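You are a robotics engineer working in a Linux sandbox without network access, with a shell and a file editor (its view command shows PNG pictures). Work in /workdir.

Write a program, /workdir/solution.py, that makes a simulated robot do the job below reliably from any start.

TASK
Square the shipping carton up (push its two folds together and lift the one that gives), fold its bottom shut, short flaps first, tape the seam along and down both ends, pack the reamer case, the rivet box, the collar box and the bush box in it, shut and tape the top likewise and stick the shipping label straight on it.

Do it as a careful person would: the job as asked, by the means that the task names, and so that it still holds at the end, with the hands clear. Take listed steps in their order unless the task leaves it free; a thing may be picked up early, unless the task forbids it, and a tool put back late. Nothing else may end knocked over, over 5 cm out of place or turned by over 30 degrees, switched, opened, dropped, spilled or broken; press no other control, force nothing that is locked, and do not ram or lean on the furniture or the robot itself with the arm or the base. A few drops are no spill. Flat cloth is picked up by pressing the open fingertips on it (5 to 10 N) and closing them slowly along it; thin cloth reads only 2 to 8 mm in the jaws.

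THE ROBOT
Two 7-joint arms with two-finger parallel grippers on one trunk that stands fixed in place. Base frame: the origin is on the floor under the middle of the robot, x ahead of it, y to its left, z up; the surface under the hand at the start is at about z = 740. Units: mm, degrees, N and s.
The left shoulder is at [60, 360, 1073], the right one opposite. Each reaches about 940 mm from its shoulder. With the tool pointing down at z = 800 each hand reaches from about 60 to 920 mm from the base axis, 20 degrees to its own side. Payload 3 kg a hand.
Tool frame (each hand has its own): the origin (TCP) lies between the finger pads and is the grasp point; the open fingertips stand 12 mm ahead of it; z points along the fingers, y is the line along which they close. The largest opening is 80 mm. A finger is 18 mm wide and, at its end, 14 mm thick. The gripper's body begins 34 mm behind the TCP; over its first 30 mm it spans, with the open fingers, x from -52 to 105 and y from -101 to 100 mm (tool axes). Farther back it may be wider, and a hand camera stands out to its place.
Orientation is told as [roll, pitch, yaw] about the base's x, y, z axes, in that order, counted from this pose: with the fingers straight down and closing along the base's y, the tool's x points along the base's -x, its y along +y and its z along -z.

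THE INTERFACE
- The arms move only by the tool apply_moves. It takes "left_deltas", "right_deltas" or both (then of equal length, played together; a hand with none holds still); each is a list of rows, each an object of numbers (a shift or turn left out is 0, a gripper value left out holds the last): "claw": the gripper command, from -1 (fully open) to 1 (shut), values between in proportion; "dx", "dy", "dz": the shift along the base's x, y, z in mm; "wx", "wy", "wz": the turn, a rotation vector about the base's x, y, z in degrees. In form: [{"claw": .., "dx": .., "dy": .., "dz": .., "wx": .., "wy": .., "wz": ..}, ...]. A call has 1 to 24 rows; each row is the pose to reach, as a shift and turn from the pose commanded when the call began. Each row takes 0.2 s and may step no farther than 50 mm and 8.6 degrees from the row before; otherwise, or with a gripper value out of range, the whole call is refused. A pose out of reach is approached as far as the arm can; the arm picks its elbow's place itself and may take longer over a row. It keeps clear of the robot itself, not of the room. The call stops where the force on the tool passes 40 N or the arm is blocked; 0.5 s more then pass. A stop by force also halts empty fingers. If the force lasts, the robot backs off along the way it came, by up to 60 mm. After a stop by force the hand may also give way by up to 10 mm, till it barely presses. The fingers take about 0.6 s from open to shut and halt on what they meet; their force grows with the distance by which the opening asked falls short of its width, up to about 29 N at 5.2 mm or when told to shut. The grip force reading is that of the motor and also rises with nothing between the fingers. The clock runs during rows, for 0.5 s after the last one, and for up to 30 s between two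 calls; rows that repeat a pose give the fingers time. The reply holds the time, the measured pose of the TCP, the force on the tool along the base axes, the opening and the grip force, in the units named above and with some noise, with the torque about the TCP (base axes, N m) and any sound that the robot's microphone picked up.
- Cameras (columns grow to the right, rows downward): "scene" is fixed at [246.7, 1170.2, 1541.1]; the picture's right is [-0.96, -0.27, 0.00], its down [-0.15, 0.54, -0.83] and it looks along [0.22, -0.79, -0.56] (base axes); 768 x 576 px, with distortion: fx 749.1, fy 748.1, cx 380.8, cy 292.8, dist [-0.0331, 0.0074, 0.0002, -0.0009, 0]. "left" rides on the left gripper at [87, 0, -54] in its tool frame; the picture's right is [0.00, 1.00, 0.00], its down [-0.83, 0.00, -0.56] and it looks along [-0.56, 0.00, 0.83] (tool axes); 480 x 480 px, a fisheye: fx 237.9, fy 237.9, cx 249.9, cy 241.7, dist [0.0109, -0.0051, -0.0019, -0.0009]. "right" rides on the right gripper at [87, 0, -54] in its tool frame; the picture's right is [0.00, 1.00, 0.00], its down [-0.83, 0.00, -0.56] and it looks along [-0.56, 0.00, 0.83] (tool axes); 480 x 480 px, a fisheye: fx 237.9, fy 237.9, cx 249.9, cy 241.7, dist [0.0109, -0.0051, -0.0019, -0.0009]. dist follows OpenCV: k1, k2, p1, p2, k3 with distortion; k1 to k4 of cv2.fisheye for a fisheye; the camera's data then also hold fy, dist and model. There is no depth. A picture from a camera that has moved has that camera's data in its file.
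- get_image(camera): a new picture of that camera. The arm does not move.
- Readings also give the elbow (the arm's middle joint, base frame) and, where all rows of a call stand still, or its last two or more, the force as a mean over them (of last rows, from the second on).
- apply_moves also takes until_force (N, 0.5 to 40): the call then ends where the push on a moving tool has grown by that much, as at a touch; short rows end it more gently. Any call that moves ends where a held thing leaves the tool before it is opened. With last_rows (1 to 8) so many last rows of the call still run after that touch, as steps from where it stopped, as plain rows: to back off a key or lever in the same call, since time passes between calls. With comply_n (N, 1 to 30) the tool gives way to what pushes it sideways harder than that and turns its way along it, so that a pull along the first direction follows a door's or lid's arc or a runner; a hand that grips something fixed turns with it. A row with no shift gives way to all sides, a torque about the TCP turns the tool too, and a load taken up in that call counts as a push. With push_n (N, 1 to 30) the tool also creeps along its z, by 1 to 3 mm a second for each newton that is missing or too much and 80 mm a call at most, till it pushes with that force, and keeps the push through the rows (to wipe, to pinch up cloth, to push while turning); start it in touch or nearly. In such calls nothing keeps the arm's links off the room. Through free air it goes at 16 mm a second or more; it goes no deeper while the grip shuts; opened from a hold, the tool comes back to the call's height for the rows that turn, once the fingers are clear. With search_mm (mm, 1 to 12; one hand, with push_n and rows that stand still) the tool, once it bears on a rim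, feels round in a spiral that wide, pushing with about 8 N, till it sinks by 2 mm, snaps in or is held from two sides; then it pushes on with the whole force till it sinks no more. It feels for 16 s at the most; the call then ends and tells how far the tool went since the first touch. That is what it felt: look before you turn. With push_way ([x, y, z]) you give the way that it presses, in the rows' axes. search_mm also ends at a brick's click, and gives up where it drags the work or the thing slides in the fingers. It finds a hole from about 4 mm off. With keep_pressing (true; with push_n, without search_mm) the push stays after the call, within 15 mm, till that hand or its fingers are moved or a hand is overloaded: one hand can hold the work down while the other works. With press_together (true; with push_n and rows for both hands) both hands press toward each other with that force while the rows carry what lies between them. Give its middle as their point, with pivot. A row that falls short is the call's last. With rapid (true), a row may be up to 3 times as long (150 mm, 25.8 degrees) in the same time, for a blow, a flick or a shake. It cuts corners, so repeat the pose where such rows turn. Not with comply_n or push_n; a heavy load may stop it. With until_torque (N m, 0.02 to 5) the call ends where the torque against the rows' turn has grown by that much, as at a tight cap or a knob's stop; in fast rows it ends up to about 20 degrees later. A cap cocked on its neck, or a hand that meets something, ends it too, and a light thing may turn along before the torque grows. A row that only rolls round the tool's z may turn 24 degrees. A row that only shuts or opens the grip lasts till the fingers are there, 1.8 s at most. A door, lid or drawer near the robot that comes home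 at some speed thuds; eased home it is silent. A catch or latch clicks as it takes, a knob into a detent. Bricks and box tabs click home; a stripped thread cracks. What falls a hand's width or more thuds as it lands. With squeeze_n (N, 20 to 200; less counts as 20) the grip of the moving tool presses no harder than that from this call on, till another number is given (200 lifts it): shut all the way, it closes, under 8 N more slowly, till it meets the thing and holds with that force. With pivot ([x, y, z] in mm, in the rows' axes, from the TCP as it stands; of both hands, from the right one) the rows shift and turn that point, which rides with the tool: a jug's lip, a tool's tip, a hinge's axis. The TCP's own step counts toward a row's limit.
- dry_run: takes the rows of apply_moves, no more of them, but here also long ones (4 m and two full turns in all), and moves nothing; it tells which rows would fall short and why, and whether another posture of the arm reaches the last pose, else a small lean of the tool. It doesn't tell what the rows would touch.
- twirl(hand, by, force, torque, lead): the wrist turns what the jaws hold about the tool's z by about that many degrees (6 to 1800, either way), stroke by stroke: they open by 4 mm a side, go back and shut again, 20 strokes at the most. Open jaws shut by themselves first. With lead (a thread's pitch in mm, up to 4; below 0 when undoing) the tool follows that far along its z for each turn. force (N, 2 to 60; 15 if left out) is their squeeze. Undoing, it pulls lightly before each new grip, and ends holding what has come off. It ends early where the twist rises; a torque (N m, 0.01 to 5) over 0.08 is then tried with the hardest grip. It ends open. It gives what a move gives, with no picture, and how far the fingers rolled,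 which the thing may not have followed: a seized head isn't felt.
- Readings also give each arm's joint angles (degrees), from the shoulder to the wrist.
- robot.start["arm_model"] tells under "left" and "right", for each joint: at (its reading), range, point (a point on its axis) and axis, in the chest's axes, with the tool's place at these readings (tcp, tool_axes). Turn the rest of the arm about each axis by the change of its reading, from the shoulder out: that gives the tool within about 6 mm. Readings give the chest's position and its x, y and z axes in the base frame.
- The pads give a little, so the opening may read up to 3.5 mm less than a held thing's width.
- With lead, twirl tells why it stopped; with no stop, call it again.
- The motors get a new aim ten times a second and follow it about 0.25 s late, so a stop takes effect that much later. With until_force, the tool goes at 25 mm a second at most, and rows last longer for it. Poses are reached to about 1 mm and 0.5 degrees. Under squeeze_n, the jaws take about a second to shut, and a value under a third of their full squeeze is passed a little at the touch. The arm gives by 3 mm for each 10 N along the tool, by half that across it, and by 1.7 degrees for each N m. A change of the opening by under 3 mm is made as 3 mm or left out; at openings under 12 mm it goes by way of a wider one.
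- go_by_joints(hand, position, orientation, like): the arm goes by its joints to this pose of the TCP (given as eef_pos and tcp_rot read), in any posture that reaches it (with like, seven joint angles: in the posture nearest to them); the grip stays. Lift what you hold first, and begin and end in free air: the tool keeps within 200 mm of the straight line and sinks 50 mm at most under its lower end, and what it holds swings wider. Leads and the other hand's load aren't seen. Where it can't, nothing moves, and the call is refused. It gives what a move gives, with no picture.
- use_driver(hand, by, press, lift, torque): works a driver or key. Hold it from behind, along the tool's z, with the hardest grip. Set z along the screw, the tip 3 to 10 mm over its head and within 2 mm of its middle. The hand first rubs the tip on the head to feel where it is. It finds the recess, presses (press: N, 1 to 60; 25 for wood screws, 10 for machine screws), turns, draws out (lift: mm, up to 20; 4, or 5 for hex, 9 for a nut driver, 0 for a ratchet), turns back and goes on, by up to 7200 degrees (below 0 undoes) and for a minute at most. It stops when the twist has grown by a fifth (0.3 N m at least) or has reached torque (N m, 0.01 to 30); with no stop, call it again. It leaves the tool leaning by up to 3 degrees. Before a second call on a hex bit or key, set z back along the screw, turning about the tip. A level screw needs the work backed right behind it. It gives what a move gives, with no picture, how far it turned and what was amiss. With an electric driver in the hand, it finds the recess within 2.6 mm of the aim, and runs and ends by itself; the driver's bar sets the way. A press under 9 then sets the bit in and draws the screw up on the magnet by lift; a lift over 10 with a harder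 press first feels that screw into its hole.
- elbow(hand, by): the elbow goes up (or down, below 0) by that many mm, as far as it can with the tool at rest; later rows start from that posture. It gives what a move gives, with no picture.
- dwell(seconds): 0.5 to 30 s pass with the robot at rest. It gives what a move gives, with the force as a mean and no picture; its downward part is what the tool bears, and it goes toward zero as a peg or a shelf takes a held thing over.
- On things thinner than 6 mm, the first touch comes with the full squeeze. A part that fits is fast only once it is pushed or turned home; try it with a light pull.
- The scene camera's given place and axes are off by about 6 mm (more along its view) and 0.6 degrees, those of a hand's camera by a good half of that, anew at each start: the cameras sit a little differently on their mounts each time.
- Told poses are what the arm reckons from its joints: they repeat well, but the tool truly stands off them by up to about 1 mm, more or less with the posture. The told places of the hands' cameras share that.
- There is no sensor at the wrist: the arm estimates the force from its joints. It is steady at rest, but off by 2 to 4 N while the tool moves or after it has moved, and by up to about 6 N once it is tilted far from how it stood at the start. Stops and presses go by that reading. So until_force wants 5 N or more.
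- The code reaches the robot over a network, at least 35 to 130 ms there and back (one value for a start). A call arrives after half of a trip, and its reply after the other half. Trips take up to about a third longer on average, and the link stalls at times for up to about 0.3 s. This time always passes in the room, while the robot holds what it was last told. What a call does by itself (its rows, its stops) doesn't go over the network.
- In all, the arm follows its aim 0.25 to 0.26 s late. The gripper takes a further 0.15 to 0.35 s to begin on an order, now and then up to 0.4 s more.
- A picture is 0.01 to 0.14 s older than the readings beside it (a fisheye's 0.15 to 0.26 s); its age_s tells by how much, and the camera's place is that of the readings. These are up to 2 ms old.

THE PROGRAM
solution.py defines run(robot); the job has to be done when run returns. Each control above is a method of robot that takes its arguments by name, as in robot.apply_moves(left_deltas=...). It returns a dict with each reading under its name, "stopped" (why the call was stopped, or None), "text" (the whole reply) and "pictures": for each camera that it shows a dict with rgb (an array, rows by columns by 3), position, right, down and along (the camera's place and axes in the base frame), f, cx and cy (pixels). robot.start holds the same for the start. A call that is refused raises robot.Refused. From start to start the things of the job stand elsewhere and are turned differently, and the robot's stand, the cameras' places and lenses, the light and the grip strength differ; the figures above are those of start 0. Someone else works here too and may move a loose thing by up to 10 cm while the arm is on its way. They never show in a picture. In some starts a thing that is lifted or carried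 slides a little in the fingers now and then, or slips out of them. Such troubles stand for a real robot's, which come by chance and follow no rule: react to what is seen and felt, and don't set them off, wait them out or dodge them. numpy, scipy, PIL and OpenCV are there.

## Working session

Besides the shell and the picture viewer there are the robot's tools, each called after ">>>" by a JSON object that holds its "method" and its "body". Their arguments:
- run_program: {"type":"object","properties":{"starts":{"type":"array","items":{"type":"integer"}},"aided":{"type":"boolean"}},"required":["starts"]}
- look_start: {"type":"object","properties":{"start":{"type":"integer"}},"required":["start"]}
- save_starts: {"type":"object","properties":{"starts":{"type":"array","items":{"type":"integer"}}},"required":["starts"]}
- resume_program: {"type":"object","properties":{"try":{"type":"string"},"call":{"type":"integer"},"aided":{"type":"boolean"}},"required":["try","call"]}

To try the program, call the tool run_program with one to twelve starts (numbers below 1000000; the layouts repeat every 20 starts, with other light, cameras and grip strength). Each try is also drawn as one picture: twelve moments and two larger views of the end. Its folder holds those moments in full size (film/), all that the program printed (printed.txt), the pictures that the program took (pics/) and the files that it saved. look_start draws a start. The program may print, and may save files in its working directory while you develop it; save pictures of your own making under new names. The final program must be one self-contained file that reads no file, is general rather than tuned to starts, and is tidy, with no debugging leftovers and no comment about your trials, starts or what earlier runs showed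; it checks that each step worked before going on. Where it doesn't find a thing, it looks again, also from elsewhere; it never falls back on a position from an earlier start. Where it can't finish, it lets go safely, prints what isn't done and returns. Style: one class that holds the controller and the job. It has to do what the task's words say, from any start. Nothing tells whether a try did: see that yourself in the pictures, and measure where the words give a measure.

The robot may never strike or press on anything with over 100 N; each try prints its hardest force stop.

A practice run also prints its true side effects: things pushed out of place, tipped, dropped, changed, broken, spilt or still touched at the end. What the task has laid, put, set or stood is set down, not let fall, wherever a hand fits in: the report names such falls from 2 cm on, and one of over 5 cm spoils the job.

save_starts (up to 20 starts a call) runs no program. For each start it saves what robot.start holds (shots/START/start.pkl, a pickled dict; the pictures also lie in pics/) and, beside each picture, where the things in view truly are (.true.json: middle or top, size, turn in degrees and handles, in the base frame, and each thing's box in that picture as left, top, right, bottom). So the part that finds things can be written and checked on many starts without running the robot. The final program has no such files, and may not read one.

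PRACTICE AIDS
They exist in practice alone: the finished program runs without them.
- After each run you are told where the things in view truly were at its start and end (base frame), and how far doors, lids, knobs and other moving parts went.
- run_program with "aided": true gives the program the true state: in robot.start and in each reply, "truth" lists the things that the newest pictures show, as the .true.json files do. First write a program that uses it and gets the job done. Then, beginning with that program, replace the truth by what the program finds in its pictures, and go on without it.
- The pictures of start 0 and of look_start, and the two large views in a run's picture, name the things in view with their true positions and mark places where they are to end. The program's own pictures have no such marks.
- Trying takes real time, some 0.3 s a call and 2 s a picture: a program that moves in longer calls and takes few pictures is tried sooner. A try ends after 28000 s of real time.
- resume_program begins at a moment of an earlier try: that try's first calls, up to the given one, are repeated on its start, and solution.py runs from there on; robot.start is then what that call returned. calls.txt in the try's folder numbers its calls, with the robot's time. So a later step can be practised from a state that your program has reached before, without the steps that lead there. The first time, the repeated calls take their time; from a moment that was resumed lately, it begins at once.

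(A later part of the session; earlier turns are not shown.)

```bash
cd /workdir; cat > ctx <<'E'
#!/bin/bash
# ctx RUN before after width : lines round each MISHAP
./lg $1 ${4:-190} | grep -v "let_go\| PIC " | grep -B${2:-4} -A${3:-3} "^MISHAP\|^TROUBLE\|Traceback"
E
chmod +x ctx; ./ctx 051_start38 5 12
```

```text
#28 t=52.4 pick L [546 154 796] [0 0 -99] F[0 -2 1] o71 
#29 t=54.4 pick L [546 154 770] [0 0 -99] F[0 -2 1] o71 
#30 t=56.1 pick L [546 154 770] [0 0 -99] F[0 -2 0] o55 
#31 t=57.3 pick L [546 154 815] [0 0 -99] F[-1 -2 -3] o55 
#32 t=59.1 set_down L [603 249 830] [0 0 -61] F[-1 -2 0] o0 stopped in row 6 (left hand): the held thing left the tool; the commanded pose is now the measured one
MISHAP stopped in row 6 (left hand): the held thing left the tool
#41 t=67.4 go_by_joints L [480 372 1060] [0 0 -50] F[0 0 1] o20 
#43 t=70.5 go_by_joints R [480 -308 1060] [0 0 50] F[0 -1 0] o80 
#44 t=72.6 stand_by L [480 372 1060] [0 0 0] F[0 -1 0] o20 R [480 -308 1060] [0 0 0] F[0 -1 0] o80 
 SEEN rivet box [583.5 214.2 776. ] -74.6 fit [0.79] err [0.5 1.2] -0.6 tilt 0
 SEEN collar box [365.9 204. 776. ] 81.3 fit [0.68] err [0.9 2. ] 0.3 tilt 0
 SEEN bush box [579.4 402.1 774. ] 0.0 fit [0.7] err [1.4 1.1] 0.0 tilt 0
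 SEEN reamer case [624.1 -39. 764. ] -93.0 fit [0.48] err [-0.9 1. ] -0.0 tilt 0
#47 t=75.8 hover R [420 -540 1100] [0 0 0] F[1 1 1] o80 
#48 t=79.4 hover L [583 214 860] [0 0 -75] F[0 -1 0] o71 
 SEEN rivet box [583.2 215. 776. ] -74.6 fit [0.97] err [0.2 2. ] -0.6 tilt 0
#50 t=81.9 pick L [583 215 796] [0 0 -75] F[1 -1 1] o71 
#51 t=83.9 pick L [583 215 770] [0 0 -75] F[0 -1 -1] o71 
#52 t=85.8 pick L [583 215 770] [0 0 -75] F[0 -2 0] o55 
#53 t=87.0 pick L [583 215 816] [0 0 -75] F[0 -2 0] o45 stopped in row 3 (left hand): the held thing left the tool; the commanded pose is now the measured one
MISHAP stopped in row 3 (left hand): the held thing left the tool
#58 t=91.9 set_down L [584 215 788] [0 0 -75] F[-1 0 7] o0 
#59 t=92.9 set_down L [584 215 788] [0 0 -75] F[-1 -2 2] o0 stopped in row 2 (left hand): the force on the tool changed by as much as was asked; the commanded pose now lies on the row's line
#60 t=94.5 set_down L [584 215 788] [0 0 -75] F[-1 -2 1] o14 
#61 t=95.6 set_down L [582 215 860] [0 0 -75] F[0 -2 0] o14 
#67 t=103.4 go_by_joints L [480 373 1060] [0 0 -50] F[0 -1 0] o34 
#69 t=106.4 go_by_joints R [480 -308 1060] [0 0 50] F[0 -1 0] o80 
#70 t=108.6 stand_by L [480 372 1060] [0 0 0] F[0 -2 0] o34 R [480 -308 1060] [0 0 0] F[-1 -1 -1] o80 
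 SEEN rivet box [585. 214.7 776. ] -74.6 fit [0.8] err [1. 1.7] 0.4 tilt 0
 SEEN collar box [365.9 203.7 776. ] 81.3 fit [0.68] err [0.9 1.7] 0.3 tilt 0
 SEEN bush box [579.1 402.1 774. ] -1.0 fit [0.71] err [1.1 1.1] -1.0 tilt 0
 SEEN reamer case [624.1 -39. 764. ] -93.0 fit [0.49] err [-0.9 1. ] -0.0 tilt 0
#73 t=112.0 hover R [419 -540 1100] [0 0 0] F[0 0 -1] o80 
--
#239 t=489.1 tip_over L [530 159 823] [-55 -30 -54] F[-2 -2 -1] o60 R [532 -93 822] [55 -30 55] F[-3 0 -1] o60 
#240 t=490.1 tip_over L [530 190 872] [-55 -30 -54] F[0 -2 0] o60 R [531 -123 870] [55 -30 55] F[-4 -4 0] o60 
#241 t=493.8 find_carton L [653 161 995] [0 -19 -135] F[0 -2 0] o60 R [405 -95 994] [0 -18 45] F[0 0 1] o60 
#244 t=498.2 find_carton L [528 221 983] [0 -12 -90] F[-1 -2 -1] o60 R [530 -155 981] [0 -11 90] F[0 1 1] o60 
 CARTON [527.8 65.1] yaw -21.9 moved 33 flaps [10 8 -6 2] shear -2 fit 0.24; [507.1 6.4] yaw -20.6 moved 34 flaps [6 10 -4 2] shear 0 fit 0.23; err [-47.9 -24.6] Bb=90 Bt=1 fbf=90 ftf=1 lbf=
MISHAP the carton cannot be found
#255 t=513.1 go_by_joints L [480 372 1060] [0 0 -50] F[-1 -2 -1] o80 
#257 t=518.2 go_by_joints R [480 -308 1060] [0 0 50] F[-1 0 0] o80 
#258 t=521.8 find_carton L [677 158 1048] [0 -18 -135] F[0 -1 -1] o80 R [429 -92 1049] [0 -18 45] F[0 -1 1] o80 
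 CARTON [556.9 33.4] yaw -2.7 moved 4 flaps [78 80 66 84] shear 0 fit 0.36; err [1.9 2.4] Bb=90 Bt=1 fbf=90 ftf=1 ltf=0 rbf=90 rtf=0
 TAPE 0.1
#261 t=526.6 stand_by L [480 372 1060] [0 0 -90] F[0 -1 0] o60 R [480 -308 1060] [0 0 90] F[-2 1 0] o60 
#262 t=530.3 tip_over L [536 158 850] [55 -30 -128] F[3 0 0] o60 R [524 -88 849] [-55 -30 122] F[0 -1 3] o60 
#263 t=532.0 tip_over L [535 138 850] [55 -30 -128] F[1 -2 0] o60 R [526 -68 849] [-55 -30 122] F[-2 -1 1] o60 
#264 t=534.1 tip_over L [534 128 849] [54 -30 -127] F[1 9 0] o60 R [526 -60 849] [-54 -30 122] F[0 -12 2] o60 
#265 t=538.1 tip_over L [533 126 830] [-55 -30 -55] F[-1 10 0] o60 R [532 -62 830] [55 -30 55] F[-4 -12 3] o60 
#266 t=539.4 tip_over L [533 126 820] [-55 -30 -55] F[-1 10 -1] o60 R [533 -62 820] [55 -30 55] F[-4 -13 3] o60 
#267 t=541.0 tip_over L [531 155 821] [-55 -30 -55] F[-2 -2 1] o60 R [531 -91 821] [55 -30 55] F[-5 -1 1] o60 
```

```bash
cd /workdir; ./ctx 051_start34 6 2 | head -60
```

```text
#25 t=45.1 hover R [420 -540 1100] [0 0 0] F[1 0 -1] o80 
#26 t=48.0 hover L [330 257 859] [-5 0 -55] F[2 -2 1] o61 
 SEEN bush box [330.1 258.6 774. ] -54.0 fit [0.8] err [1.1 -0.4] 0.0 tilt 0
#28 t=50.4 pick L [329 258 796] [-10 0 -54] F[1 -2 0] o61 
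#29 t=52.4 pick L [330 259 770] [-10 0 -54] F[1 0 1] o61 
#30 t=54.6 pick L [330 259 770] [-10 0 -54] F[1 -1 1] o0 
MISHAP the fingers did not close on the bush box
#39 t=64.3 go_by_joints L [480 409 1060] [0 0 -50] F[0 -2 0] o20 
#41 t=67.4 go_by_joints R [480 -271 1060] [0 0 50] F[0 0 -1] o80 
--
 CARTON [470. 52.1] yaw -90.5 moved 2 flaps [-2 -2 2 0] shear 0 fit 0.38; err [1. -0.9] Bb=0 Bt=0 lbf=0 ltf=0 lw=90 rbf=0
STEP stand_up #107
#108 t=207.6 stand_by L [480 409 1060] [0 0 -90] F[2 -1 1] o60 R [480 -271 1060] [0 0 90] F[0 1 -1] o60 
#109 t=213.2 go_by_joints L [480 409 1060] [0 0 -90] F[0 0 0] o60 
#110 t=218.3 tip_over L [470 204 844] [55 -30 -126] F[0 1 2] o60 R [468 -102 845] [-55 -30 125] F[3 3 -2] o60 
#111 t=219.3 tip_over L [469 193 846] [55 -30 -126] F[-1 1 2] o60 R [467 -81 845] [-55 -30 125] F[2 0 -2] o60 left hand out of reach, approached as far as the arm can: row 2 (row 2: joint 6 
MISHAP a pose is out of reach
#120 t=231.4 go_by_joints L [480 409 1060] [0 0 -50] F[0 0 1] o80 
#122 t=237.8 go_by_joints R [480 -271 1060] [0 0 50] F[0 1 0] o80 
--
#202 t=432.1 run_tape R [271 68 1088] [90 45 -3] F[17 1 -7] o25 
#203 t=437.5 run_tape R [186 73 1026] [90 20 -2] F[4 2 -5] o23 
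#204 t=440.3 run_tape R [169 73 977] [90 9 -2] F[2 3 -3] o22 
#205 t=442.4 run_tape R [177 73 977] [90 9 -2] F[3 3 -5] o22 
#206 t=445.4 run_tape R [178 73 933] [90 8 -2] F[3 1 -1] o23 heard: rip
#207 t=447.0 run_tape R [197 72 977] [90 24 -2] F[2 1 -4] o0 stopped in row 4 (right hand): the held thing left the tool; the commanded pose is now the measured one
MISHAP stopped in row 4 (right hand): the held thing left the tool
#216 t=459.3 go_by_joints L [480 409 1060] [0 0 -50] F[2 -1 1] o80 
#218 t=465.8 go_by_joints R [480 -271 1060] [0 0 50] F[1 1 -1] o20 
--
#226 t=481.5 hover_gun R [409 -449 959] [0 0 13] F[1 0 -1] o56 
#228 t=486.0 look_over L [546 254 1083] [0 9 -100] F[0 0 1] o80 R [546 -254 1083] [0 9 100] F[-1 0 0] o80 
#231 t=494.4 look_over L [534 230 1120] [0 19 0] F[2 -2 0] o80 R [535 -230 1121] [0 19 0] F[1 0 -3] o80 
#234 t=501.9 look_over L [450 338 1051] [0 19 -40] F[0 -1 0] o80 R [450 -338 1051] [0 19 40] F[1 1 0] o80 
#237 t=509.9 look_over L [674 236 1076] [0 14 40] F[1 -2 -2] o80 R [675 -236 1077] [0 14 -40] F[0 1 -1] o80 
 NOT FOUND tape gun [0.17, 0.27, 0.21, 0.26, 0.27]
MISHAP the tape gun cannot be found
#248 t=523.4 go_by_joints L [480 409 1060] [0 0 -50] F[0 -1 0] o80 
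#250 t=527.8 go_by_joints R [480 -271 1060] [0 0 50] F[1 -1 0] o80 
--
#258 t=543.8 hover_gun R [410 -449 959] [0 0 13] F[0 0 0] o56 
#260 t=548.2 look_over L [547 254 1083] [0 9 -100] F[0 -1 -1] o80 R [547 -253 1083] [0 9 100] F[0 1 -1] o80 
#263 t=556.4 look_over L [534 230 1121] [0 19 0] F[0 1 -1] o80 R [535 -230 1121] [0 19 0] F[0 2 -2] o80 
#266 t=563.1 look_over L [449 338 1051] [0 19 -40] F[-1 -2 0] o80 R [450 -338 1051] [0 19 40] F[1 0 0] o80 
#269 t=571.1 look_over L [674 236 1077] [0 14 40] F[1 -1 -1] o80 R [675 -235 1077] [0 14 -40] F[-1 2 -2] o80 
 NOT FOUND tape gun [0.17, 0.27, 0.21, 0.26, 0.27]
MISHAP the tape gun cannot be found
#280 t=584.4 go_by_joints L [479 409 1060] [0 0 -50] F[1 -2 1] o80 
#282 t=588.8 go_by_joints R [480 -271 1060] [0 0 50] F[2 0 -1] o80 
--
#293 t=609.7 hover_gun R [409 -449 959] [0 0 13] F[1 -1 -1] o56 
#295 t=614.2 look_over L [547 254 1083] [0 9 -100] F[0 -1 0] o80 R [546 -253 1083] [0 9 100] F[0 0 -2] o80 
#298 t=622.5 look_over L [535 230 1121] [0 19 0] F[2 -1 -1] o80 R [535 -230 1121] [0 19 0] F[0 0 -2] o80 
#301 t=629.5 look_over L [449 338 1051] [0 19 -40] F[1 -1 2] o80 R [449 -338 1052] [0 19 40] F[0 1 0] o80 
#304 t=637.0 look_over L [675 236 1077] [0 14 40] F[0 0 -1] o80 R [675 -235 1077] [0 14 -40] F[1 0 -2] o80 
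 NOT FOUND tape gun [0.17, 0.27, 0.21, 0.26, 0.27]
MISHAP the tape gun cannot be found
#315 t=650.6 go_by_joints L [480 410 1060] [0 0 -50] F[-1 -1 0] o80 
#317 t=655.1 go_by_joints R [480 -270 1060] [0 0 50] F[0 0 0] o80 
```

```bash
cd /workdir; ./lg 051_start34 200 | sed -n '/^#18[0-9] /,/^MISHAP/p' | cut -c1-170; grep "^#11[01] \|^#109 " runs/051_start34/log.txt | sed 's/M\[[^]]*\]//g; s/  */ /g' | cut -c1-400; echo; ./lg 051_start38 170 | sed -n '/^STEP lay_down/,/^#241/p'
```

```text
#180 t=377.6 lift_gun R [376 -457 769] [0 0 13] F[0 -1 1] o22 
#181 t=380.4 lift_gun R [375 -457 1000] [0 0 13] F[1 0 -6] o22 
#182 t=385.2 feel_roller R [479 -120 957] [96 82 6] F[6 2 22] o29 
#183 t=387.6 feel_roller R [479 -120 950] [96 85 6] F[3 2 1] o30 stopped in row 9 (right hand): the force on the tool changed by as much as was asked; the commanded pose 
#184 t=388.8 feel_roller L [480 410 1060] [0 0 -50] F[-1 -2 0] o80 R [479 -120 950] [96 85 6] F[3 2 1] o30 
#185 t=390.4 feel_roller R [477 -121 1137] [90 79 1] F[3 3 -8] o22 
#186 t=394.0 find_carton L [602 190 1066] [0 -18 -135] F[1 -1 0] o80 
#188 t=397.4 find_carton L [478 251 1054] [0 -11 -90] F[1 0 1] o80 
 CARTON [475.8 64.8] yaw -0.7 moved 2 flaps [52 52 92 92] shear 2 fit 0.47; [476.7 63.2] yaw -1.9 moved 3 flaps [52 54 92 92] shear 1 fit 0.47; err [1.2 -2.3] Bb=50 fbf=5
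#190 t=401.0 stand_by L [480 410 1060] [0 0 -50] F[0 -1 0] o80 
#191 t=403.8 run_tape L [427 64 992] [0 -30 -52] F[0 -1 0] o60 
#192 t=405.4 run_tape L [428 64 946] [0 -30 -52] F[0 0 8] o60 
#193 t=407.4 run_tape L [428 64 933] [0 -31 -52] F[1 -1 22] o59 
#194 t=410.4 run_tape R [622 58 1068] [90 83 -2] F[4 1 -5] o22 
#195 t=413.1 run_tape R [594 59 1069] [91 82 -1] F[4 1 -6] o22 
#196 t=415.7 run_tape R [592 59 1109] [91 82 -1] F[5 4 -7] o22 
#197 t=418.3 run_tape R [589 59 1125] [91 81 0] F[4 4 -8] o22 
#198 t=420.8 run_tape R [528 61 1125] [90 77 -2] F[10 1 -5] o25 
#199 t=423.4 run_tape L [479 122 951] [0 -50 -92] F[1 -1 4] o60 
#200 t=425.2 run_tape L [479 122 933] [0 -51 -92] F[-2 0 21] o80 
#201 t=430.7 run_tape R [306 68 1095] [90 48 -2] F[10 1 -4] o25 
#202 t=432.1 run_tape R [271 68 1088] [90 45 -3] F[17 1 -7] o25 
#203 t=437.5 run_tape R [186 73 1026] [90 20 -2] F[4 2 -5] o23 
#204 t=440.3 run_tape R [169 73 977] [90 9 -2] F[2 3 -3] o22 
#205 t=442.4 run_tape R [177 73 977] [90 9 -2] F[3 3 -5] o22 
#206 t=445.4 run_tape R [178 73 933] [90 8 -2] F[3 1 -1] o23 heard: rip
#207 t=447.0 run_tape R [197 72 977] [90 24 -2] F[2 1 -4] o0 stopped in row 4 (right hand): the held thing left the tool; the commanded pose is now the measured one
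MISHAP stopped in row 4 (right hand): the held thing left the tool
#109 t=213.2 go_by_joints L [ 480 409 1060] [ 0 0 -90] F[0 0 0] o60 Q[ 28 -25 -32 142 -15 60 -85] 
#110 t=218.3 tip_over L [470 204 844] [ 55 -30 -126] F[0 1 2] o60 Q[ 107 -71 -117 163 -5 -32 -144] R [ 468 -102 845] [-55 -30 125] F[ 3 3 -2] o60 Q[ -75 -41 111 153 150 65 -192] 
#111 t=219.3 tip_over L [469 193 846] [ 55 -30 -126] F[-1 1 2] o60 Q[ 109 -71 -117 163 -4 -33 -143] R [467 -81 845] [-55 -30 125] F[ 2 0 -2] o60 Q[ -74 -41 112 151 152 62 -190] left hand out of reach, approached as far as the arm can: row 2 (row 2: joint 6 at its end (1 is at the shoulder); short by 9.0 mm and 0.0 degrees)

STEP lay_down #219
#220 t=449.9 stand_by L [480 372 1060] [0 0 -90] F[0 -2 0] o60 R [480 -307 1059] [0 0 90] F[-1 -2 0] o60 
#221 t=453.0 tip_over L [529 163 883] [55 -30 -125] F[2 -4 1] o60 R [530 -82 883] [-55 -30 125] F[1 0 4] o60 
#222 t=454.2 tip_over L [529 143 882] [55 -30 -125] F[-1 -1 0] o60 R [530 -61 882] [-54 -30 125] F[0 -3 1] o60 
#223 t=456.3 tip_over L [530 134 882] [55 -30 -125] F[1 7 1] o60 R [530 -53 882] [-54 -30 125] F[0 -10 2] o60 
#224 t=460.3 tip_over L [567 126 859] [-55 -30 -55] F[-1 9 0] o60 R [568 -62 859] [55 -30 55] F[-3 -11 0] o60 
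#225 t=461.6 tip_over L [568 126 851] [-54 -30 -54] F[0 7 4] o60 R [567 -62 850] [55 -30 55] F[-4 -13 4] o60 
#226 t=463.2 tip_over L [566 155 850] [-55 -30 -55] F[-1 -2 1] o60 R [566 -91 850] [55 -30 55] F[-4 -1 1] o60 
#227 t=464.1 tip_over L [566 186 900] [-55 -30 -55] F[-2 -1 1] o60 R [566 -120 900] [55 -30 55] F[-4 -2 0] o60 
#228 t=467.7 find_carton L [675 157 1049] [0 -18 -135] F[0 -2 0] o60 R [426 -92 1048] [0 -18 45] F[3 1 1] o60 
 CARTON [552.9 33.3] yaw -1.6 moved 3 flaps [78 82 66 86] shear 0 fit 0.36; err [2.4 1.8] Bb=90 Bt=0 fbf=90 ftf=1 lbf=90 ltf=0 rbf=90 rtf=0
 TAPE 0.2
STEP set_upright #230
#231 t=472.0 stand_by L [480 372 1060] [0 0 -90] F[0 -2 0] o60 R [480 -308 1060] [0 0 90] F[0 1 1] o60 
#232 t=473.2 go_by_joints L [480 372 1060] [0 0 -90] F[-1 -2 -1] o60 
#233 t=474.7 go_by_joints R [480 -308 1060] [0 0 90] F[0 -1 2] o60 
#234 t=479.8 tip_over L [530 157 849] [55 -30 -127] F[2 -1 1] o60 R [523 -90 849] [-55 -30 124] F[-1 -1 3] o60 
#235 t=480.7 tip_over L [529 137 849] [55 -30 -127] F[2 -1 0] o60 R [524 -69 850] [-55 -30 124] F[0 -1 0] o60 
#236 t=482.2 tip_over L [528 129 850] [55 -30 -127] F[1 4 1] o60 R [524 -59 850] [-55 -30 124] F[-1 -5 2] o60 left hand out of reach, approached as far as the arm can: ro
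#237 t=486.2 tip_over L [530 127 833] [-55 -30 -54] F[-1 3 2] o60 R [531 -61 830] [55 -30 55] F[-3 -7 1] o60 
#238 t=487.6 tip_over L [530 127 824] [-55 -30 -54] F[0 3 3] o60 R [532 -61 821] [55 -30 55] F[-3 -8 2] o60 
#239 t=489.1 tip_over L [530 159 823] [-55 -30 -54] F[-2 -2 -1] o60 R [532 -93 822] [55 -30 55] F[-3 0 -1] o60 
#240 t=490.1 tip_over L [530 190 872] [-55 -30 -54] F[0 -2 0] o60 R [531 -123 870] [55 -30 55] F[-4 -4 0] o60 
#241 t=493.8 find_carton L [653 161 995] [0 -19 -135] F[0 -2 0] o60 R [405 -95 994] [0 -18 45] F[0 0 1] o60 
```

View /workdir/runs/051_start34/film.png

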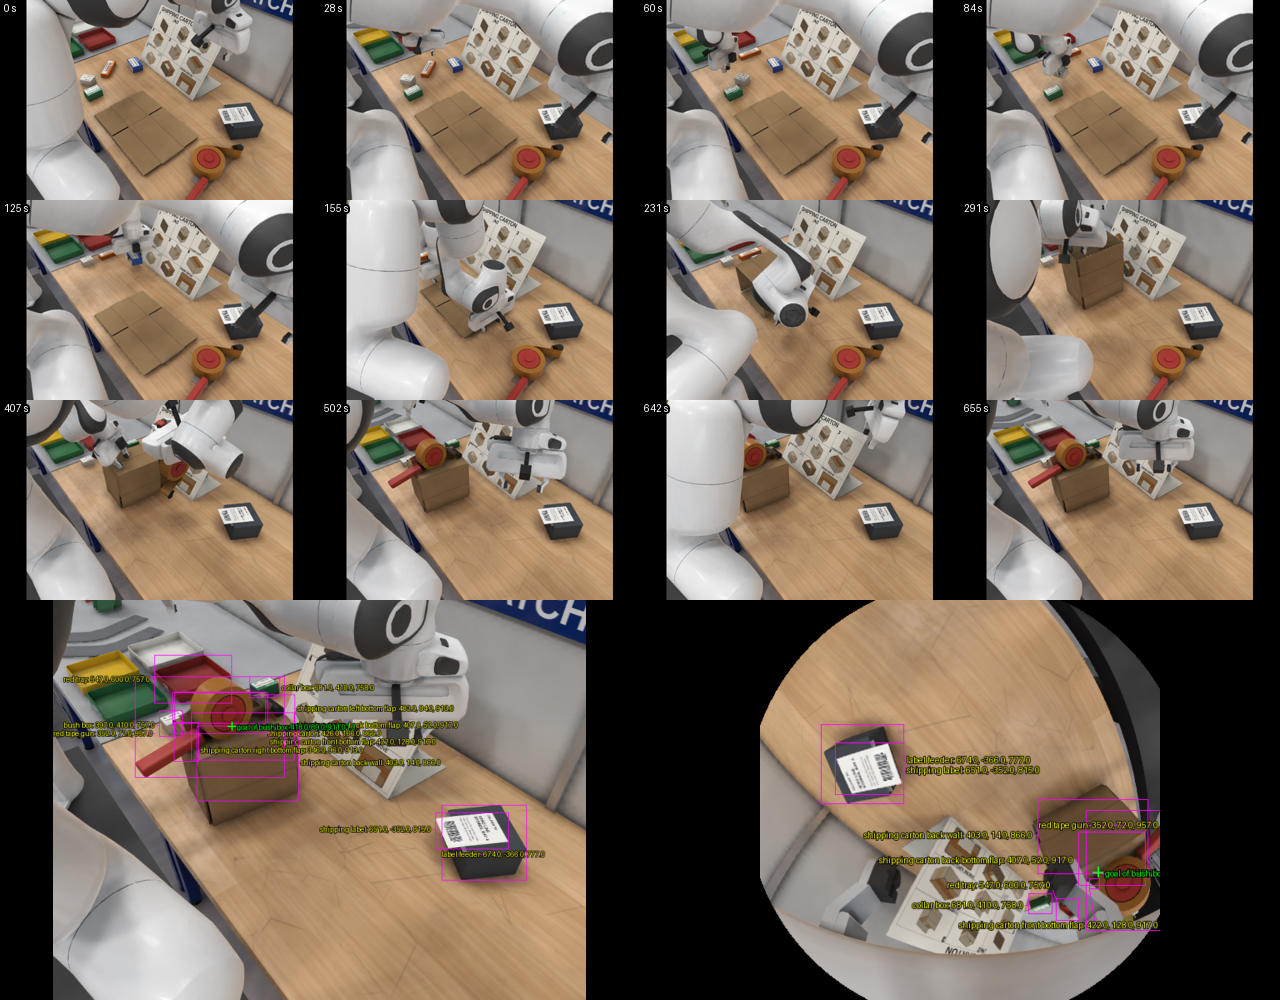

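```bash
cd /workdir; ./ctx 051_start33 4 1 200 | grep -v go_by_joints | cut -c1-260; grep -h "out of reach" runs/051_start33/log.txt | grep "^#" | sed 's/M\[[^]]*\]//g; s/F\[[^]]*\]//g; s/  */ /g; s/hand out of reach, approached as far as the arm can//g' | cut -c1-330
```

```text
#28 t=52.5 pick L [535 205 784] [0 0 18] F[-1 1 1] o56 
#29 t=54.5 pick L [535 205 758] [0 0 18] F[-1 0 1] o56 
#30 t=56.1 pick L [535 205 758] [0 0 18] F[-1 0 1] o40 
#31 t=57.5 pick L [535 205 804] [0 0 18] F[1 2 0] o16 stopped in row 3 (left hand): the held thing left the tool; the commanded pose is now the measured one
MISHAP stopped in row 3 (left hand): the held thing left the tool
#36 t=62.8 set_down L [536 205 776] [0 0 18] F[0 2 6] o0 
--
#90 t=180.9 stand_by L [480 392 1060] [0 0 -90] F[0 2 0] o60 R [480 -289 1060] [0 0 90] F[0 1 -1] o60 
#92 t=186.9 tip_over L [501 183 844] [54 -30 -125] F[-1 -2 2] o60 R [504 -122 844] [-55 -30 126] F[3 2 -2] o60 
#93 t=187.9 tip_over L [502 180 845] [54 -30 -125] F[0 -2 2] o60 R [504 -112 844] [-55 -30 126] F[3 2 -2] o60 left hand out of reach, approached as far as the arm can: row 1 (row 1: joint 6 at its end
MISHAP a pose is out of reach
--
#198 t=428.9 lay_gun R [371 -382 918] [0 0 7] F[2 1 0] o56 
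#199 t=432.9 find_carton L [632 172 1066] [0 -18 -135] F[0 -1 2] o80 R [384 -78 1066] [0 -18 45] F[2 1 0] o56 
 CARTON [509.8 54.7] yaw -2.8 moved 8 flaps [80 88 90 90] shear 4 fit 0.35; err [-1.7 -1.8] Bb=90 fbf=90 ftf=2 lbf=90 ltf=0 lw=89 rbf=90
 TAPE 0.0
MISHAP the tape does not run along the seam and down both ends
--
#286 t=623.6 tip_over L [504 174 849] [55 -30 -127] F[-1 -2 2] o60 R [498 -71 849] [-55 -30 124] F[4 2 -2] o60 
#287 t=624.6 tip_over L [503 158 850] [55 -30 -127] F[-1 -2 0] o60 R [499 -51 849] [-55 -30 124] F[4 2 -1] o60 left hand out of reach, approached as far as the arm can: row 2 (row 2: joint 6 at its en
#288 t=626.0 tip_over L [502 152 851] [55 -30 -128] F[-2 -1 2] o60 R [498 -41 849] [-55 -30 124] F[3 1 -1] o60 left hand out of reach, approached as far as the arm can: row 4 (row 4: joint 6 at its en
MISHAP a pose is out of reach
--
#348 t=744.7 pick L [478 362 796] [0 0 -56] F[0 1 -2] o80 
#349 t=746.3 pick L [478 362 779] [0 0 -56] F[0 2 0] o80 
#350 t=748.2 pick L [478 362 779] [0 0 -56] F[0 1 0] o70 
#351 t=749.6 pick L [477 363 824] [0 0 -55] F[0 1 0] o24 stopped in row 3 (left hand): the held thing left the tool; the commanded pose is now the measured one
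MISHAP stopped in row 3 (left hand): the held thing left the tool
#356 t=754.6 set_down L [477 362 795] [0 0 -55] F[-1 2 0] o0 
--
#401 t=844.2 hover L [307 332 872] [-10 0 -95] F[-2 0 2] o70 
 SEEN rivet box [308.6 337.8 776. ] -95.0 fit [0.91] err [-0.4 -0.2] 0.0 tilt 0
#403 t=846.3 pick L [310 332 803] [-10 0 -95] F[1 1 0] o70 left hand out of reach, approached as far as the arm can: row 5 (row 5: the arm would meet the robot's body; short by 5.0 mm and 0.0 degrees)
#404 t=847.3 pick L [310 332 798] [-10 0 -95] F[0 1 0] o70 left hand out of reach, approached as far as the arm can: row 2 (row 2: the arm would meet the robot's body; short by 3.0 mm and 0.0 degrees)
MISHAP a pose is out of reach
--
#424 t=878.7 pick L [308 331 782] [-10 0 -95] F[-1 0 2] o70 
#425 t=880.5 pick L [308 331 782] [-10 0 -95] F[-1 0 2] o56 
#426 t=882.1 pick L [310 331 823] [-1 0 -95] F[0 1 -2] o55 left hand out of reach, approached as far as the arm can: row 3 (row 3: joint 4 at its end (1 is at the shoulder); short by 4.0 mm and 1.0 de
#427 t=883.3 pack L [309 332 829] [-1 0 -95] F[0 1 -1] o55 left hand out of reach, approached as far as the arm can: row 1 (row 1: joint 4 at its end (1 is at the shoulder); short by 37.0 mm and 0.0 d
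MISHAP a pose is out of reach
--
#488 t=1020.8 lift_gun R [371 -384 769] [0 0 9] F[2 0 -2] o50 
#489 t=1022.8 lift_gun R [371 -384 769] [0 0 9] F[2 0 -1] o22 
#490 t=1025.7 lift_gun R [370 -383 998] [0 0 9] F[2 0 -6] o22 
#491 t=1029.7 feel_roller R [511 -138 1042] [94 80 4] F[2 2 -4] o23 stopped in row 17 (right hand): the force on the tool passed its limit at 43 N (the readings are from after the stop); the commanded
MISHAP stopped in row 17 (right hand): the force on the tool passed its limit at 43 N (the readings are from after the stop)
#496 t=1035.3 lay_gun R [370 -382 998] [0 0 9] F[2 2 -4] o22 stops so far: 1, the hardest at 43 N
--
#571 t=1192.1 run_tape R [304 51 1066] [90 65 1] F[0 2 -7] o22 heard: snap stops so far: 1, the hardest at 43 N
#572 t=1194.7 run_tape L [502 216 978] [0 -50 -90] F[-1 -3 1] o80 R [482 -178 1081] [90 85 1] F[2 2 -7] o22 stops so far: 1, the hardest at 43 N
#573 t=1198.9 lay_gun R [371 -382 999] [0 0 10] F[1 0 -3] o22 stops so far: 1, the hardest at 43 N
#574 t=1201.2 lay_gun R [371 -382 806] [0 0 10] F[0 0 0] o0 stopped in row 9 (right hand): the held thing left the tool; the commanded pose is now the measured one stops so far: 1, the hardest at 43 N
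MISHAP stopped in row 9 (right hand): the held thing left the tool
--
#623 t=1292.2 hover_gun R [406 -376 960] [0 0 10] F[3 0 -1] o56 stops so far: 1, the hardest at 43 N
 SEEN red tape gun [313.7 -414.2 769. ] 12.8 fit [0.7] err [-4.3 -1.2] 0.8 tilt 0
STEP stand_by #624
#625 t=1295.2 stand_by L [479 391 1059] [0 0 0] F[0 0 2] o80 R [480 -288 1060] [0 0 0] F[0 0 0] o56 stops so far: 1, the hardest at 43 N
MISHAP it found no way there; nothing moved
#93 t=187.9 tip_over L [502 180 845] [ 54 -30 -125] o60 Q[ 114 -73 -114 158 2 -33 -146] R [ 504 -112 844] [-55 -30 126] o60 Q[ 79 26 -53 146 141 57 -204] left : row 1 (row 1: joint 6 at its end (1 is at the shoulder); short by 7.0 mm and 0.0 degrees)
#287 t=624.6 tip_over L [503 158 850] [ 55 -30 -127] o60 Q[ 117 -74 -113 156 4 -33 -146] R [499 -51 849] [-55 -30 124] o60 Q[ -75 -46 114 144 153 59 -184] left : row 2 (row 2: joint 6 at its end (1 is at the shoulder); short by 4.0 mm and 0.0 degrees)
#288 t=626.0 tip_over L [502 152 851] [ 55 -30 -128] o60 Q[ 119 -70 -116 156 -4 -33 -137] R [498 -41 849] [-55 -30 124] o60 Q[ -74 -47 114 143 154 58 -184] left : row 4 (row 4: joint 6 at its end (1 is at the shoulder); short by 3.0 mm and 1.0 degrees)
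#403 t=846.3 pick L [310 332 803] [-10 0 -95] o70 Q[ 79 -9 -84 174 -31 20 -68] left : row 5 (row 5: the arm would meet the robot's body; short by 5.0 mm and 0.0 degrees)
#404 t=847.3 pick L [310 332 798] [-10 0 -95] o70 Q[ 89 -6 -92 174 -25 18 -72] left : row 2 (row 2: the arm would meet the robot's body; short by 3.0 mm and 0.0 degrees)
#426 t=882.1 pick L [310 331 823] [ -1 0 -95] o55 Q[ -54 -48 91 174 85 49 -140] left : row 3 (row 3: joint 4 at its end (1 is at the shoulder); short by 4.0 mm and 1.0 degrees)
#427 t=883.3 pack L [309 332 829] [ -1 0 -95] o55 Q[ -52 -64 94 174 90 65 -140] left : row 1 (row 1: joint 4 at its end (1 is at the shoulder); short by 37.0 mm and 0.0 degrees)
#431 t=884.5 let_go L [312 331 838] [ -1 0 -95] o55 Q[ -51 -76 94 174 91 77 -139] left : row 1 (row 1: joint 4 at its end (1 is at the shoulder); short by 10.0 mm and 0.0 degrees)
```

```bash
cd /workdir; ./ctx 051_start23 7 1 170 | grep -v go_by_joints | head -60; grep -h "out of reach" runs/051_start23/log.txt | grep "^#" | sed 's/M\[[^]]*\]//g; s/F\[[^]]*\]//g; s/  */ /g; s/hand out of reach, approached as far as the arm can//g' | cut -c1-300
```

```text
#37 t=70.6 hover R [420 -540 1100] [0 0 0] F[1 0 1] o80 
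#38 t=76.8 drag L [333 380 941] [0 -32 -160] F[0 2 0] o80 
#39 t=77.7 drag L [333 380 941] [0 -32 -160] F[0 2 1] o80 
 SEEN collar box [242.5 347. 776. ] -83.7 fit [0.51] err [-0.5 2. ] -1.7 tilt 0
#41 t=80.5 drag L [249 349 805] [0 -32 -160] F[0 0 2] o20 
#42 t=83.2 drag L [249 350 791] [0 -32 -160] F[1 1 2] o20 stopped in row 10 (left hand): the force on the tool changed by as much as was asked; the commanded pose now lie
#43 t=84.2 drag L [256 352 791] [0 -32 -160] F[1 1 1] o20 stopped in row 3 (left hand): the force on the tool passed its limit at 40 N (the readings are from after the st
MISHAP stopped in row 3 (left hand): the force on the tool passed its limit at 40 N (the readings are from after the stop)
--
STEP set_upright #198
#199 t=448.2 stand_by L [480 387 1060] [0 0 -90] F[1 1 2] o60 R [480 -294 1060] [0 0 90] F[0 0 1] o60 stops so far: 1, the hardest at 40 N
#202 t=458.1 tip_over L [519 173 849] [55 -30 -126] F[-2 2 -2] o60 R [518 -73 849] [-55 -30 125] F[2 -2 1] o60 stops so far: 1, the hardest at 40 N
#203 t=459.9 tip_over L [520 154 849] [54 -30 -126] F[0 1 0] o60 R [517 -52 849] [-55 -30 125] F[2 -1 1] o60 stops so far: 1, the hardest at 40 N
#204 t=461.9 tip_over L [518 149 851] [54 -30 -126] F[-1 1 1] o60 R [518 -45 850] [-55 -30 125] F[1 -2 2] o60 left hand out of reach, approached as far as the arm can: ro
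MISHAP a pose is out of reach
--
#300 t=668.5 drag L [353 388 941] [0 -32 -160] F[0 1 0] o80 stops so far: 1, the hardest at 40 N
#301 t=669.3 drag L [353 388 941] [0 -32 -160] F[-1 1 0] o80 stops so far: 1, the hardest at 40 N
 SEEN collar box [257.7 356.1 776. ] -88.4 fit [0.56] err [-1.3 2.1] -0.4 tilt 0
#303 t=672.3 drag L [268 357 805] [0 -32 -160] F[0 2 1] o20 stops so far: 1, the hardest at 40 N
#304 t=674.9 drag L [268 357 791] [0 -32 -160] F[-1 2 2] o20 stopped in row 10 (left hand): the force on the tool changed by as much as was asked; the commanded pose now 
#305 t=677.3 drag L [352 388 789] [0 -32 -160] F[-1 2 1] o20 stops so far: 1, the hardest at 40 N
#306 t=679.2 drag L [352 388 940] [0 -32 -160] F[0 1 1] o20 stops so far: 1, the hardest at 40 N
MISHAP there is no room to grasp the collar box
--
 SEEN collar box [262.3 357.7 776. ] -88.4 fit [0.58] err [-0.7 1.7] 0.6 tilt 0
#329 t=726.2 drag L [271 360 806] [0 -32 -160] F[0 1 1] o20 stops so far: 1, the hardest at 40 N
#330 t=728.8 drag L [271 359 791] [0 -32 -160] F[0 -1 2] o20 stopped in row 10 (left hand): the force on the tool changed by as much as was asked; the commanded pose now 
#331 t=730.7 drag L [318 377 790] [0 -32 -160] F[-2 3 2] o20 stops so far: 1, the hardest at 40 N
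#332 t=732.5 drag L [318 377 940] [0 -32 -160] F[-1 1 2] o20 stops so far: 1, the hardest at 40 N
#333 t=734.0 hover R [420 -540 1100] [0 0 0] F[0 1 1] o80 stops so far: 1, the hardest at 40 N
#334 t=736.7 hover L [327 375 882] [5 -5 -176] F[-1 -1 -1] o80 left hand out of reach, approached as far as the arm can: row 7 (row 7: joint 4, 7 at its end (1 is at the 
MISHAP a pose is out of reach
#346 t=756.0 find_carton L [648 173 993] [0 -18 -135] F[0 0 0] o80 R [399 -76 994] [0 -18 45] F[0 0 0] o80 stops so far: 1, the hardest at 40 N
 CARTON [524.8 49.8] yaw -0.2 moved 2 flaps [-46 -52 0 2] shear 0 fit 0.45; err [1.3 3.3] Bt=-49 ftf=-49 lbf=90 ltf=0 lw=89 rtf=-0
#349 t=760.7 pack R [420 -540 1100] [0 0 0] F[-1 1 0] o80 stops so far: 1, the hardest at 40 N
#350 t=762.1 hover R [420 -540 1100] [0 0 0] F[-1 1 0] o80 stops so far: 1, the hardest at 40 N
#351 t=766.0 hover L [341 365 904] [5 -1 -177] F[0 1 1] o80 left hand out of reach, approached as far as the arm can: row 11 (row 11: joint 4, 7 at its end (1 is at the s
MISHAP a pose is out of reach
#363 t=785.1 find_carton L [648 173 993] [0 -18 -135] F[-1 1 0] o80 R [399 -76 993] [0 -18 45] F[0 1 1] o80 stops so far: 1, the hardest at 40 N
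 CARTON [525.2 49.8] yaw -0.3 moved 2 flaps [-46 -52 0 2] shear 0 fit 0.45; err [1.7 3.3] Bt=-49 ftf=-49 lbf=90 ltf=0 lw=89 rtf=-0
#366 t=789.7 pack R [420 -540 1100] [0 0 0] F[-1 0 0] o80 stops so far: 1, the hardest at 40 N
#367 t=791.1 hover R [420 -540 1100] [0 0 0] F[-1 0 0] o80 stops so far: 1, the hardest at 40 N
#368 t=795.1 hover L [341 366 904] [5 -1 -178] F[-1 0 -1] o80 left hand out of reach, approached as far as the arm can: row 11 (row 11: joint 4, 7 at its end (1 is at the
MISHAP a pose is out of reach
#204 t=461.9 tip_over L [518 149 851] [ 54 -30 -126] o60 Q[ 120 -72 -114 153 2 -33 -142] R [518 -45 850] [-55 -30 125] o60 Q[ -78 -47 115 141 150 60 -184] left : row 3 (row 3: joint 6 at its end (1 is at the shoulder); short by 3.0 mm and 1.0 degrees) stops so far: 1, the hardest at 40 N
#334 t=736.7 hover L [327 375 882] [ 5 -5 -176] o80 Q[ -38 -30 44 174 40 42 -209] left : row 7 (row 7: joint 4, 7 at its end (1 is at the shoulder); short by 12.0 mm and 6.0 degrees) stops so far: 1, the hardest at 40 N
#351 t=766.0 hover L [341 365 904] [ 5 -1 -177] o80 Q[ -33 -34 40 174 41 42 -209] left : row 11 (row 11: joint 4, 7 at its end (1 is at the shoulder); short by 17.0 mm and 2.0 degrees) stops so far: 1, the hardest at 40 N
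#368 t=795.1 hover L [341 366 904] [ 5 -1 -178] o80 Q[ -33 -34 40 174 41 42 -209] left : row 11 (row 11: joint 4, 7 at its end (1 is at the shoulder); short by 17.0 mm and 2.0 degrees) stops so far: 1, the hardest at 40 N
```

```bash
cd /workdir; for f in $(grep -l "held thing left" runs/*/log.txt); do echo "== $f"; grep -B3 "^#.*held thing left" $f | grep "^#" | sed 's/Q\[[^]]*\]//g; s/  */ /g; s/: the held thing.*/ LEFT/' | cut -c1-140; done; echo; grep -h "feel_roller R.*stopped" runs/*/log.txt | sed 's/Q\[[^]]*\]//g; s/  */ /g' | cut -c1-100
```

```text
== runs/040_start8/log.txt
#28 t=48.8 pick L [367 171 770] [ 0 0 -105] F[2 0 0] M[0.05, 0.02, 0.21] o71 
#29 t=50.5 pick L [367 171 770] [ 0 0 -105] F[ 2 1 -1] M[-0.04, -0.05, 0.2] o55 
#30 t=52.9 pick L [367 171 815] [ 0 0 -105] F[ 1 2 -3] M[-0.11, 0.01, 0.06] o55 
#31 t=55.5 set_down L [366 294 830] [ 0 0 -67] F[0 1 0] M[0.03, -0.07, 0.18] o0 stopped in row 7 (left hand) LEFT
== runs/041_start16/log.txt
#109 t=547.7 run_tape R [364 6 968] [90 58 -6] F[-5 1 -1] M[0.02, 0.67, -0.11] o23 
#110 t=550.1 run_tape R [ 354 6 1065] [90 65 -6] F[ 1 -1 -5] M[0.23, 0.01, -0.09] o22 
#111 t=552.7 run_tape L [567 148 979] [ 0 -50 -96] F[1 0 1] M[0.16, -0.15, -0.25] o80 R [ 503 -241 1079] [89 85 -7] F[ 1 1 -6] M[0.43, 0.05,
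#112 t=554.0 return_gun R [ 497 -291 1064] [ 48 67 -34] F[ 1 1 -2] M[0.29, 0.35, 0.13] o0 stopped in row 4 (right hand) LEFT
== runs/048_start37/log.txt
#136 t=300.4 take_gun R [ 352 -520 769] [0 0 8] F[ 1 -1 2] M[0.17, -0.04, 0.06] o56 
#137 t=302.6 take_gun R [ 352 -520 769] [0 0 8] F[ 2 -1 2] M[-0.06, -0.23, -0.03] o22 
#138 t=305.2 take_gun R [ 351 -520 999] [0 1 8] F[ 2 0 -5] M[0.02, 0.41, 0.04] o22 
#139 t=308.3 feel_roller R [ 449 -212 1036] [ 51 61 -22] F[-1 -1 0] M[0.13, -0.05, 0.41] o0 stopped in row 12 (right hand) LEFT
== runs/051_start33/log.txt
#28 t=52.5 pick L [535 205 784] [ 0 0 18] F[-1 1 1] M[-0.3, 0.05, 0.04] o56 
#29 t=54.5 pick L [535 205 758] [ 0 0 18] F[-1 0 1] M[-0.01, -0.08, 0.1] o56 
#30 t=56.1 pick L [535 205 758] [ 0 0 18] F[-1 0 1] M[-0.01, -0.12, 0.08] o40 
#31 t=57.5 pick L [535 205 804] [ 0 0 18] F[1 2 0] M[-0.46, 0.15, -0.16] o16 stopped in row 3 (left hand) LEFT
#348 t=744.7 pick L [478 362 796] [ 0 0 -56] F[ 0 1 -2] M[-0.24, 0.03, 0.02] o80 
#349 t=746.3 pick L [478 362 779] [ 0 0 -56] F[0 2 0] M[-0.19, -0.01, 0.03] o80 
#350 t=748.2 pick L [478 362 779] [ 0 0 -56] F[0 1 0] M[-0.13, -0.01, -0.04] o70 
#351 t=749.6 pick L [477 363 824] [ 0 0 -55] F[0 1 0] M[0.0, 0.12, -0.05] o24 stopped in row 3 (left hand) LEFT
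#571 t=1192.1 run_tape R [ 304 51 1066] [90 65 1] F[ 0 2 -7] M[0.03, -0.01, 0.6] o22 heard: snap stops so far: 1, the hardest at 43 N
#572 t=1194.7 run_tape L [502 216 978] [ 0 -50 -90] F[-1 -3 1] M[0.1, -0.06, 0.21] o80 R [ 482 -178 1081] [90 85 1] F[ 2 2 -7] M[0.01, -0.21
#573 t=1198.9 lay_gun R [ 371 -382 999] [ 0 0 10] F[ 1 0 -3] M[-0.21, 0.47, 0.11] o22 stops so far: 1, the hardest at 43 N
#574 t=1201.2 lay_gun R [ 371 -382 806] [ 0 0 10] F[0 0 0] M[0.07, 0.06, 0.03] o0 stopped in row 9 (right hand) LEFT
== runs/051_start34/log.txt
#204 t=440.3 run_tape R [169 73 977] [90 9 -2] F[ 2 3 -3] M[0.12, 0.21, 0.36] o22 
#205 t=442.4 run_tape R [177 73 977] [90 9 -2] F[ 3 3 -5] M[0.11, 0.15, 0.24] o22 
#206 t=445.4 run_tape R [178 73 933] [90 8 -2] F[ 3 1 -1] M[0.03, -0.56, 0.21] o23 heard: rip
#207 t=447.0 run_tape R [197 72 977] [90 24 -2] F[ 2 1 -4] M[0.29, 0.04, 0.01] o0 stopped in row 4 (right hand) LEFT
== runs/051_start38/log.txt
#29 t=54.4 pick L [546 154 770] [ 0 0 -99] F[ 0 -2 1] M[0.16, 0.05, 0.01] o71 
#30 t=56.1 pick L [546 154 770] [ 0 0 -99] F[ 0 -2 0] M[0.13, 0.09, -0.03] o55 
#31 t=57.3 pick L [546 154 815] [ 0 0 -99] F[-1 -2 -3] M[-0.04, -0.18, -0.13] o55 
#32 t=59.1 set_down L [603 249 830] [ 0 0 -61] F[-1 -2 0] M[-0.11, -0.1, 0.02] o0 stopped in row 6 (left hand) LEFT
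#50 t=81.9 pick L [583 215 796] [ 0 0 -75] F[ 1 -1 1] M[0.05, 0.1, 0.03] o71 
#51 t=83.9 pick L [583 215 770] [ 0 0 -75] F[ 0 -1 -1] M[-0.09, -0.01, 0.08] o71 
#52 t=85.8 pick L [583 215 770] [ 0 0 -75] F[ 0 -2 0] M[0.04, -0.1, -0.04] o55 
#53 t=87.0 pick L [583 215 816] [ 0 0 -75] F[ 0 -2 0] M[0.2, 0.02, -0.07] o45 stopped in row 3 (left hand) LEFT

#86 t=208.6 feel_roller R [ 562 -190 937] [90 80 0] F[ 1 0 -5] M[0.35, -0.09, 0.09] o22 stopped in r
#86 t=494.7 feel_roller R [ 562 -190 937] [91 80 1] F[ 1 1 -4] M[0.23, 0.07, 0.19] o22 stopped in ro
#86 t=497.0 feel_roller R [ 562 -189 937] [91 80 1] F[ 1 0 -5] M[0.27, 0.1, 0.2] o22 stopped in row 
#85 t=494.4 feel_roller R [ 562 -190 937] [91 80 1] F[ 0 -1 -5] M[0.37, 0.16, 0.01] o22 stopped in r
#139 t=280.0 feel_roller R [ 541 -138 941] [90 80 0] F[ 0 -1 -2] M[0.02, 0.16, 0.17] o22 stopped in 
#316 t=611.3 feel_roller R [ 543 -138 941] [90 80 0] F[ 2 0 -2] M[-0.16, -0.17, 0.16] o22 stopped in
#139 t=308.3 feel_roller R [ 449 -212 1036] [ 51 61 -22] F[-1 -1 0] M[0.13, -0.05, 0.41] o0 stopped 
#167 t=380.9 feel_roller R [ 477 -121 940] [88 80 -2] F[ 2 -4 -2] M[-0.11, 0.25, 0.54] o22 stopped i
#366 t=826.3 feel_roller R [ 477 -121 940] [91 80 1] F[ 0 -4 -3] M[-0.09, 0.3, 0.49] o22 stopped in 
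#149 t=333.1 feel_roller R [ 527 -144 939] [91 80 1] F[ 4 -5 -4] M[0.24, -0.06, 0.35] o22 stopped in
#165 t=350.6 feel_roller R [ 507 -138 940] [91 80 1] F[ 1 3 -7] M[0.04, -0.12, 0.63] o22 stopped in 
#233 t=494.4 feel_roller R [ 508 -138 941] [90 80 1] F[ 3 3 -6] M[-0.06, -0.16, 0.74] o22 stopped in
#491 t=1029.7 feel_roller R [ 511 -138 1042] [94 80 4] F[ 2 2 -4] M[0.05, -0.12, 0.7] o23 stopped in
#545 t=1129.3 feel_roller R [ 507 -138 940] [90 80 0] F[ 1 2 -6] M[0.01, -0.19, 0.57] o22 stopped in
#183 t=387.6 feel_roller R [ 479 -120 950] [96 85 6] F[3 2 1] M[0.18, 0.84, 0.39] o30 stopped in row
#181 t=360.2 feel_roller R [ 532 -158 940] [90 80 0] F[-5 -3 -2] M[-0.24, -0.11, -0.25] o22 stopped 
#375 t=773.5 feel_roller R [ 532 -158 939] [90 80 0] F[-4 -2 -2] M[-0.38, -0.25, -0.19] o22 stopped 
```

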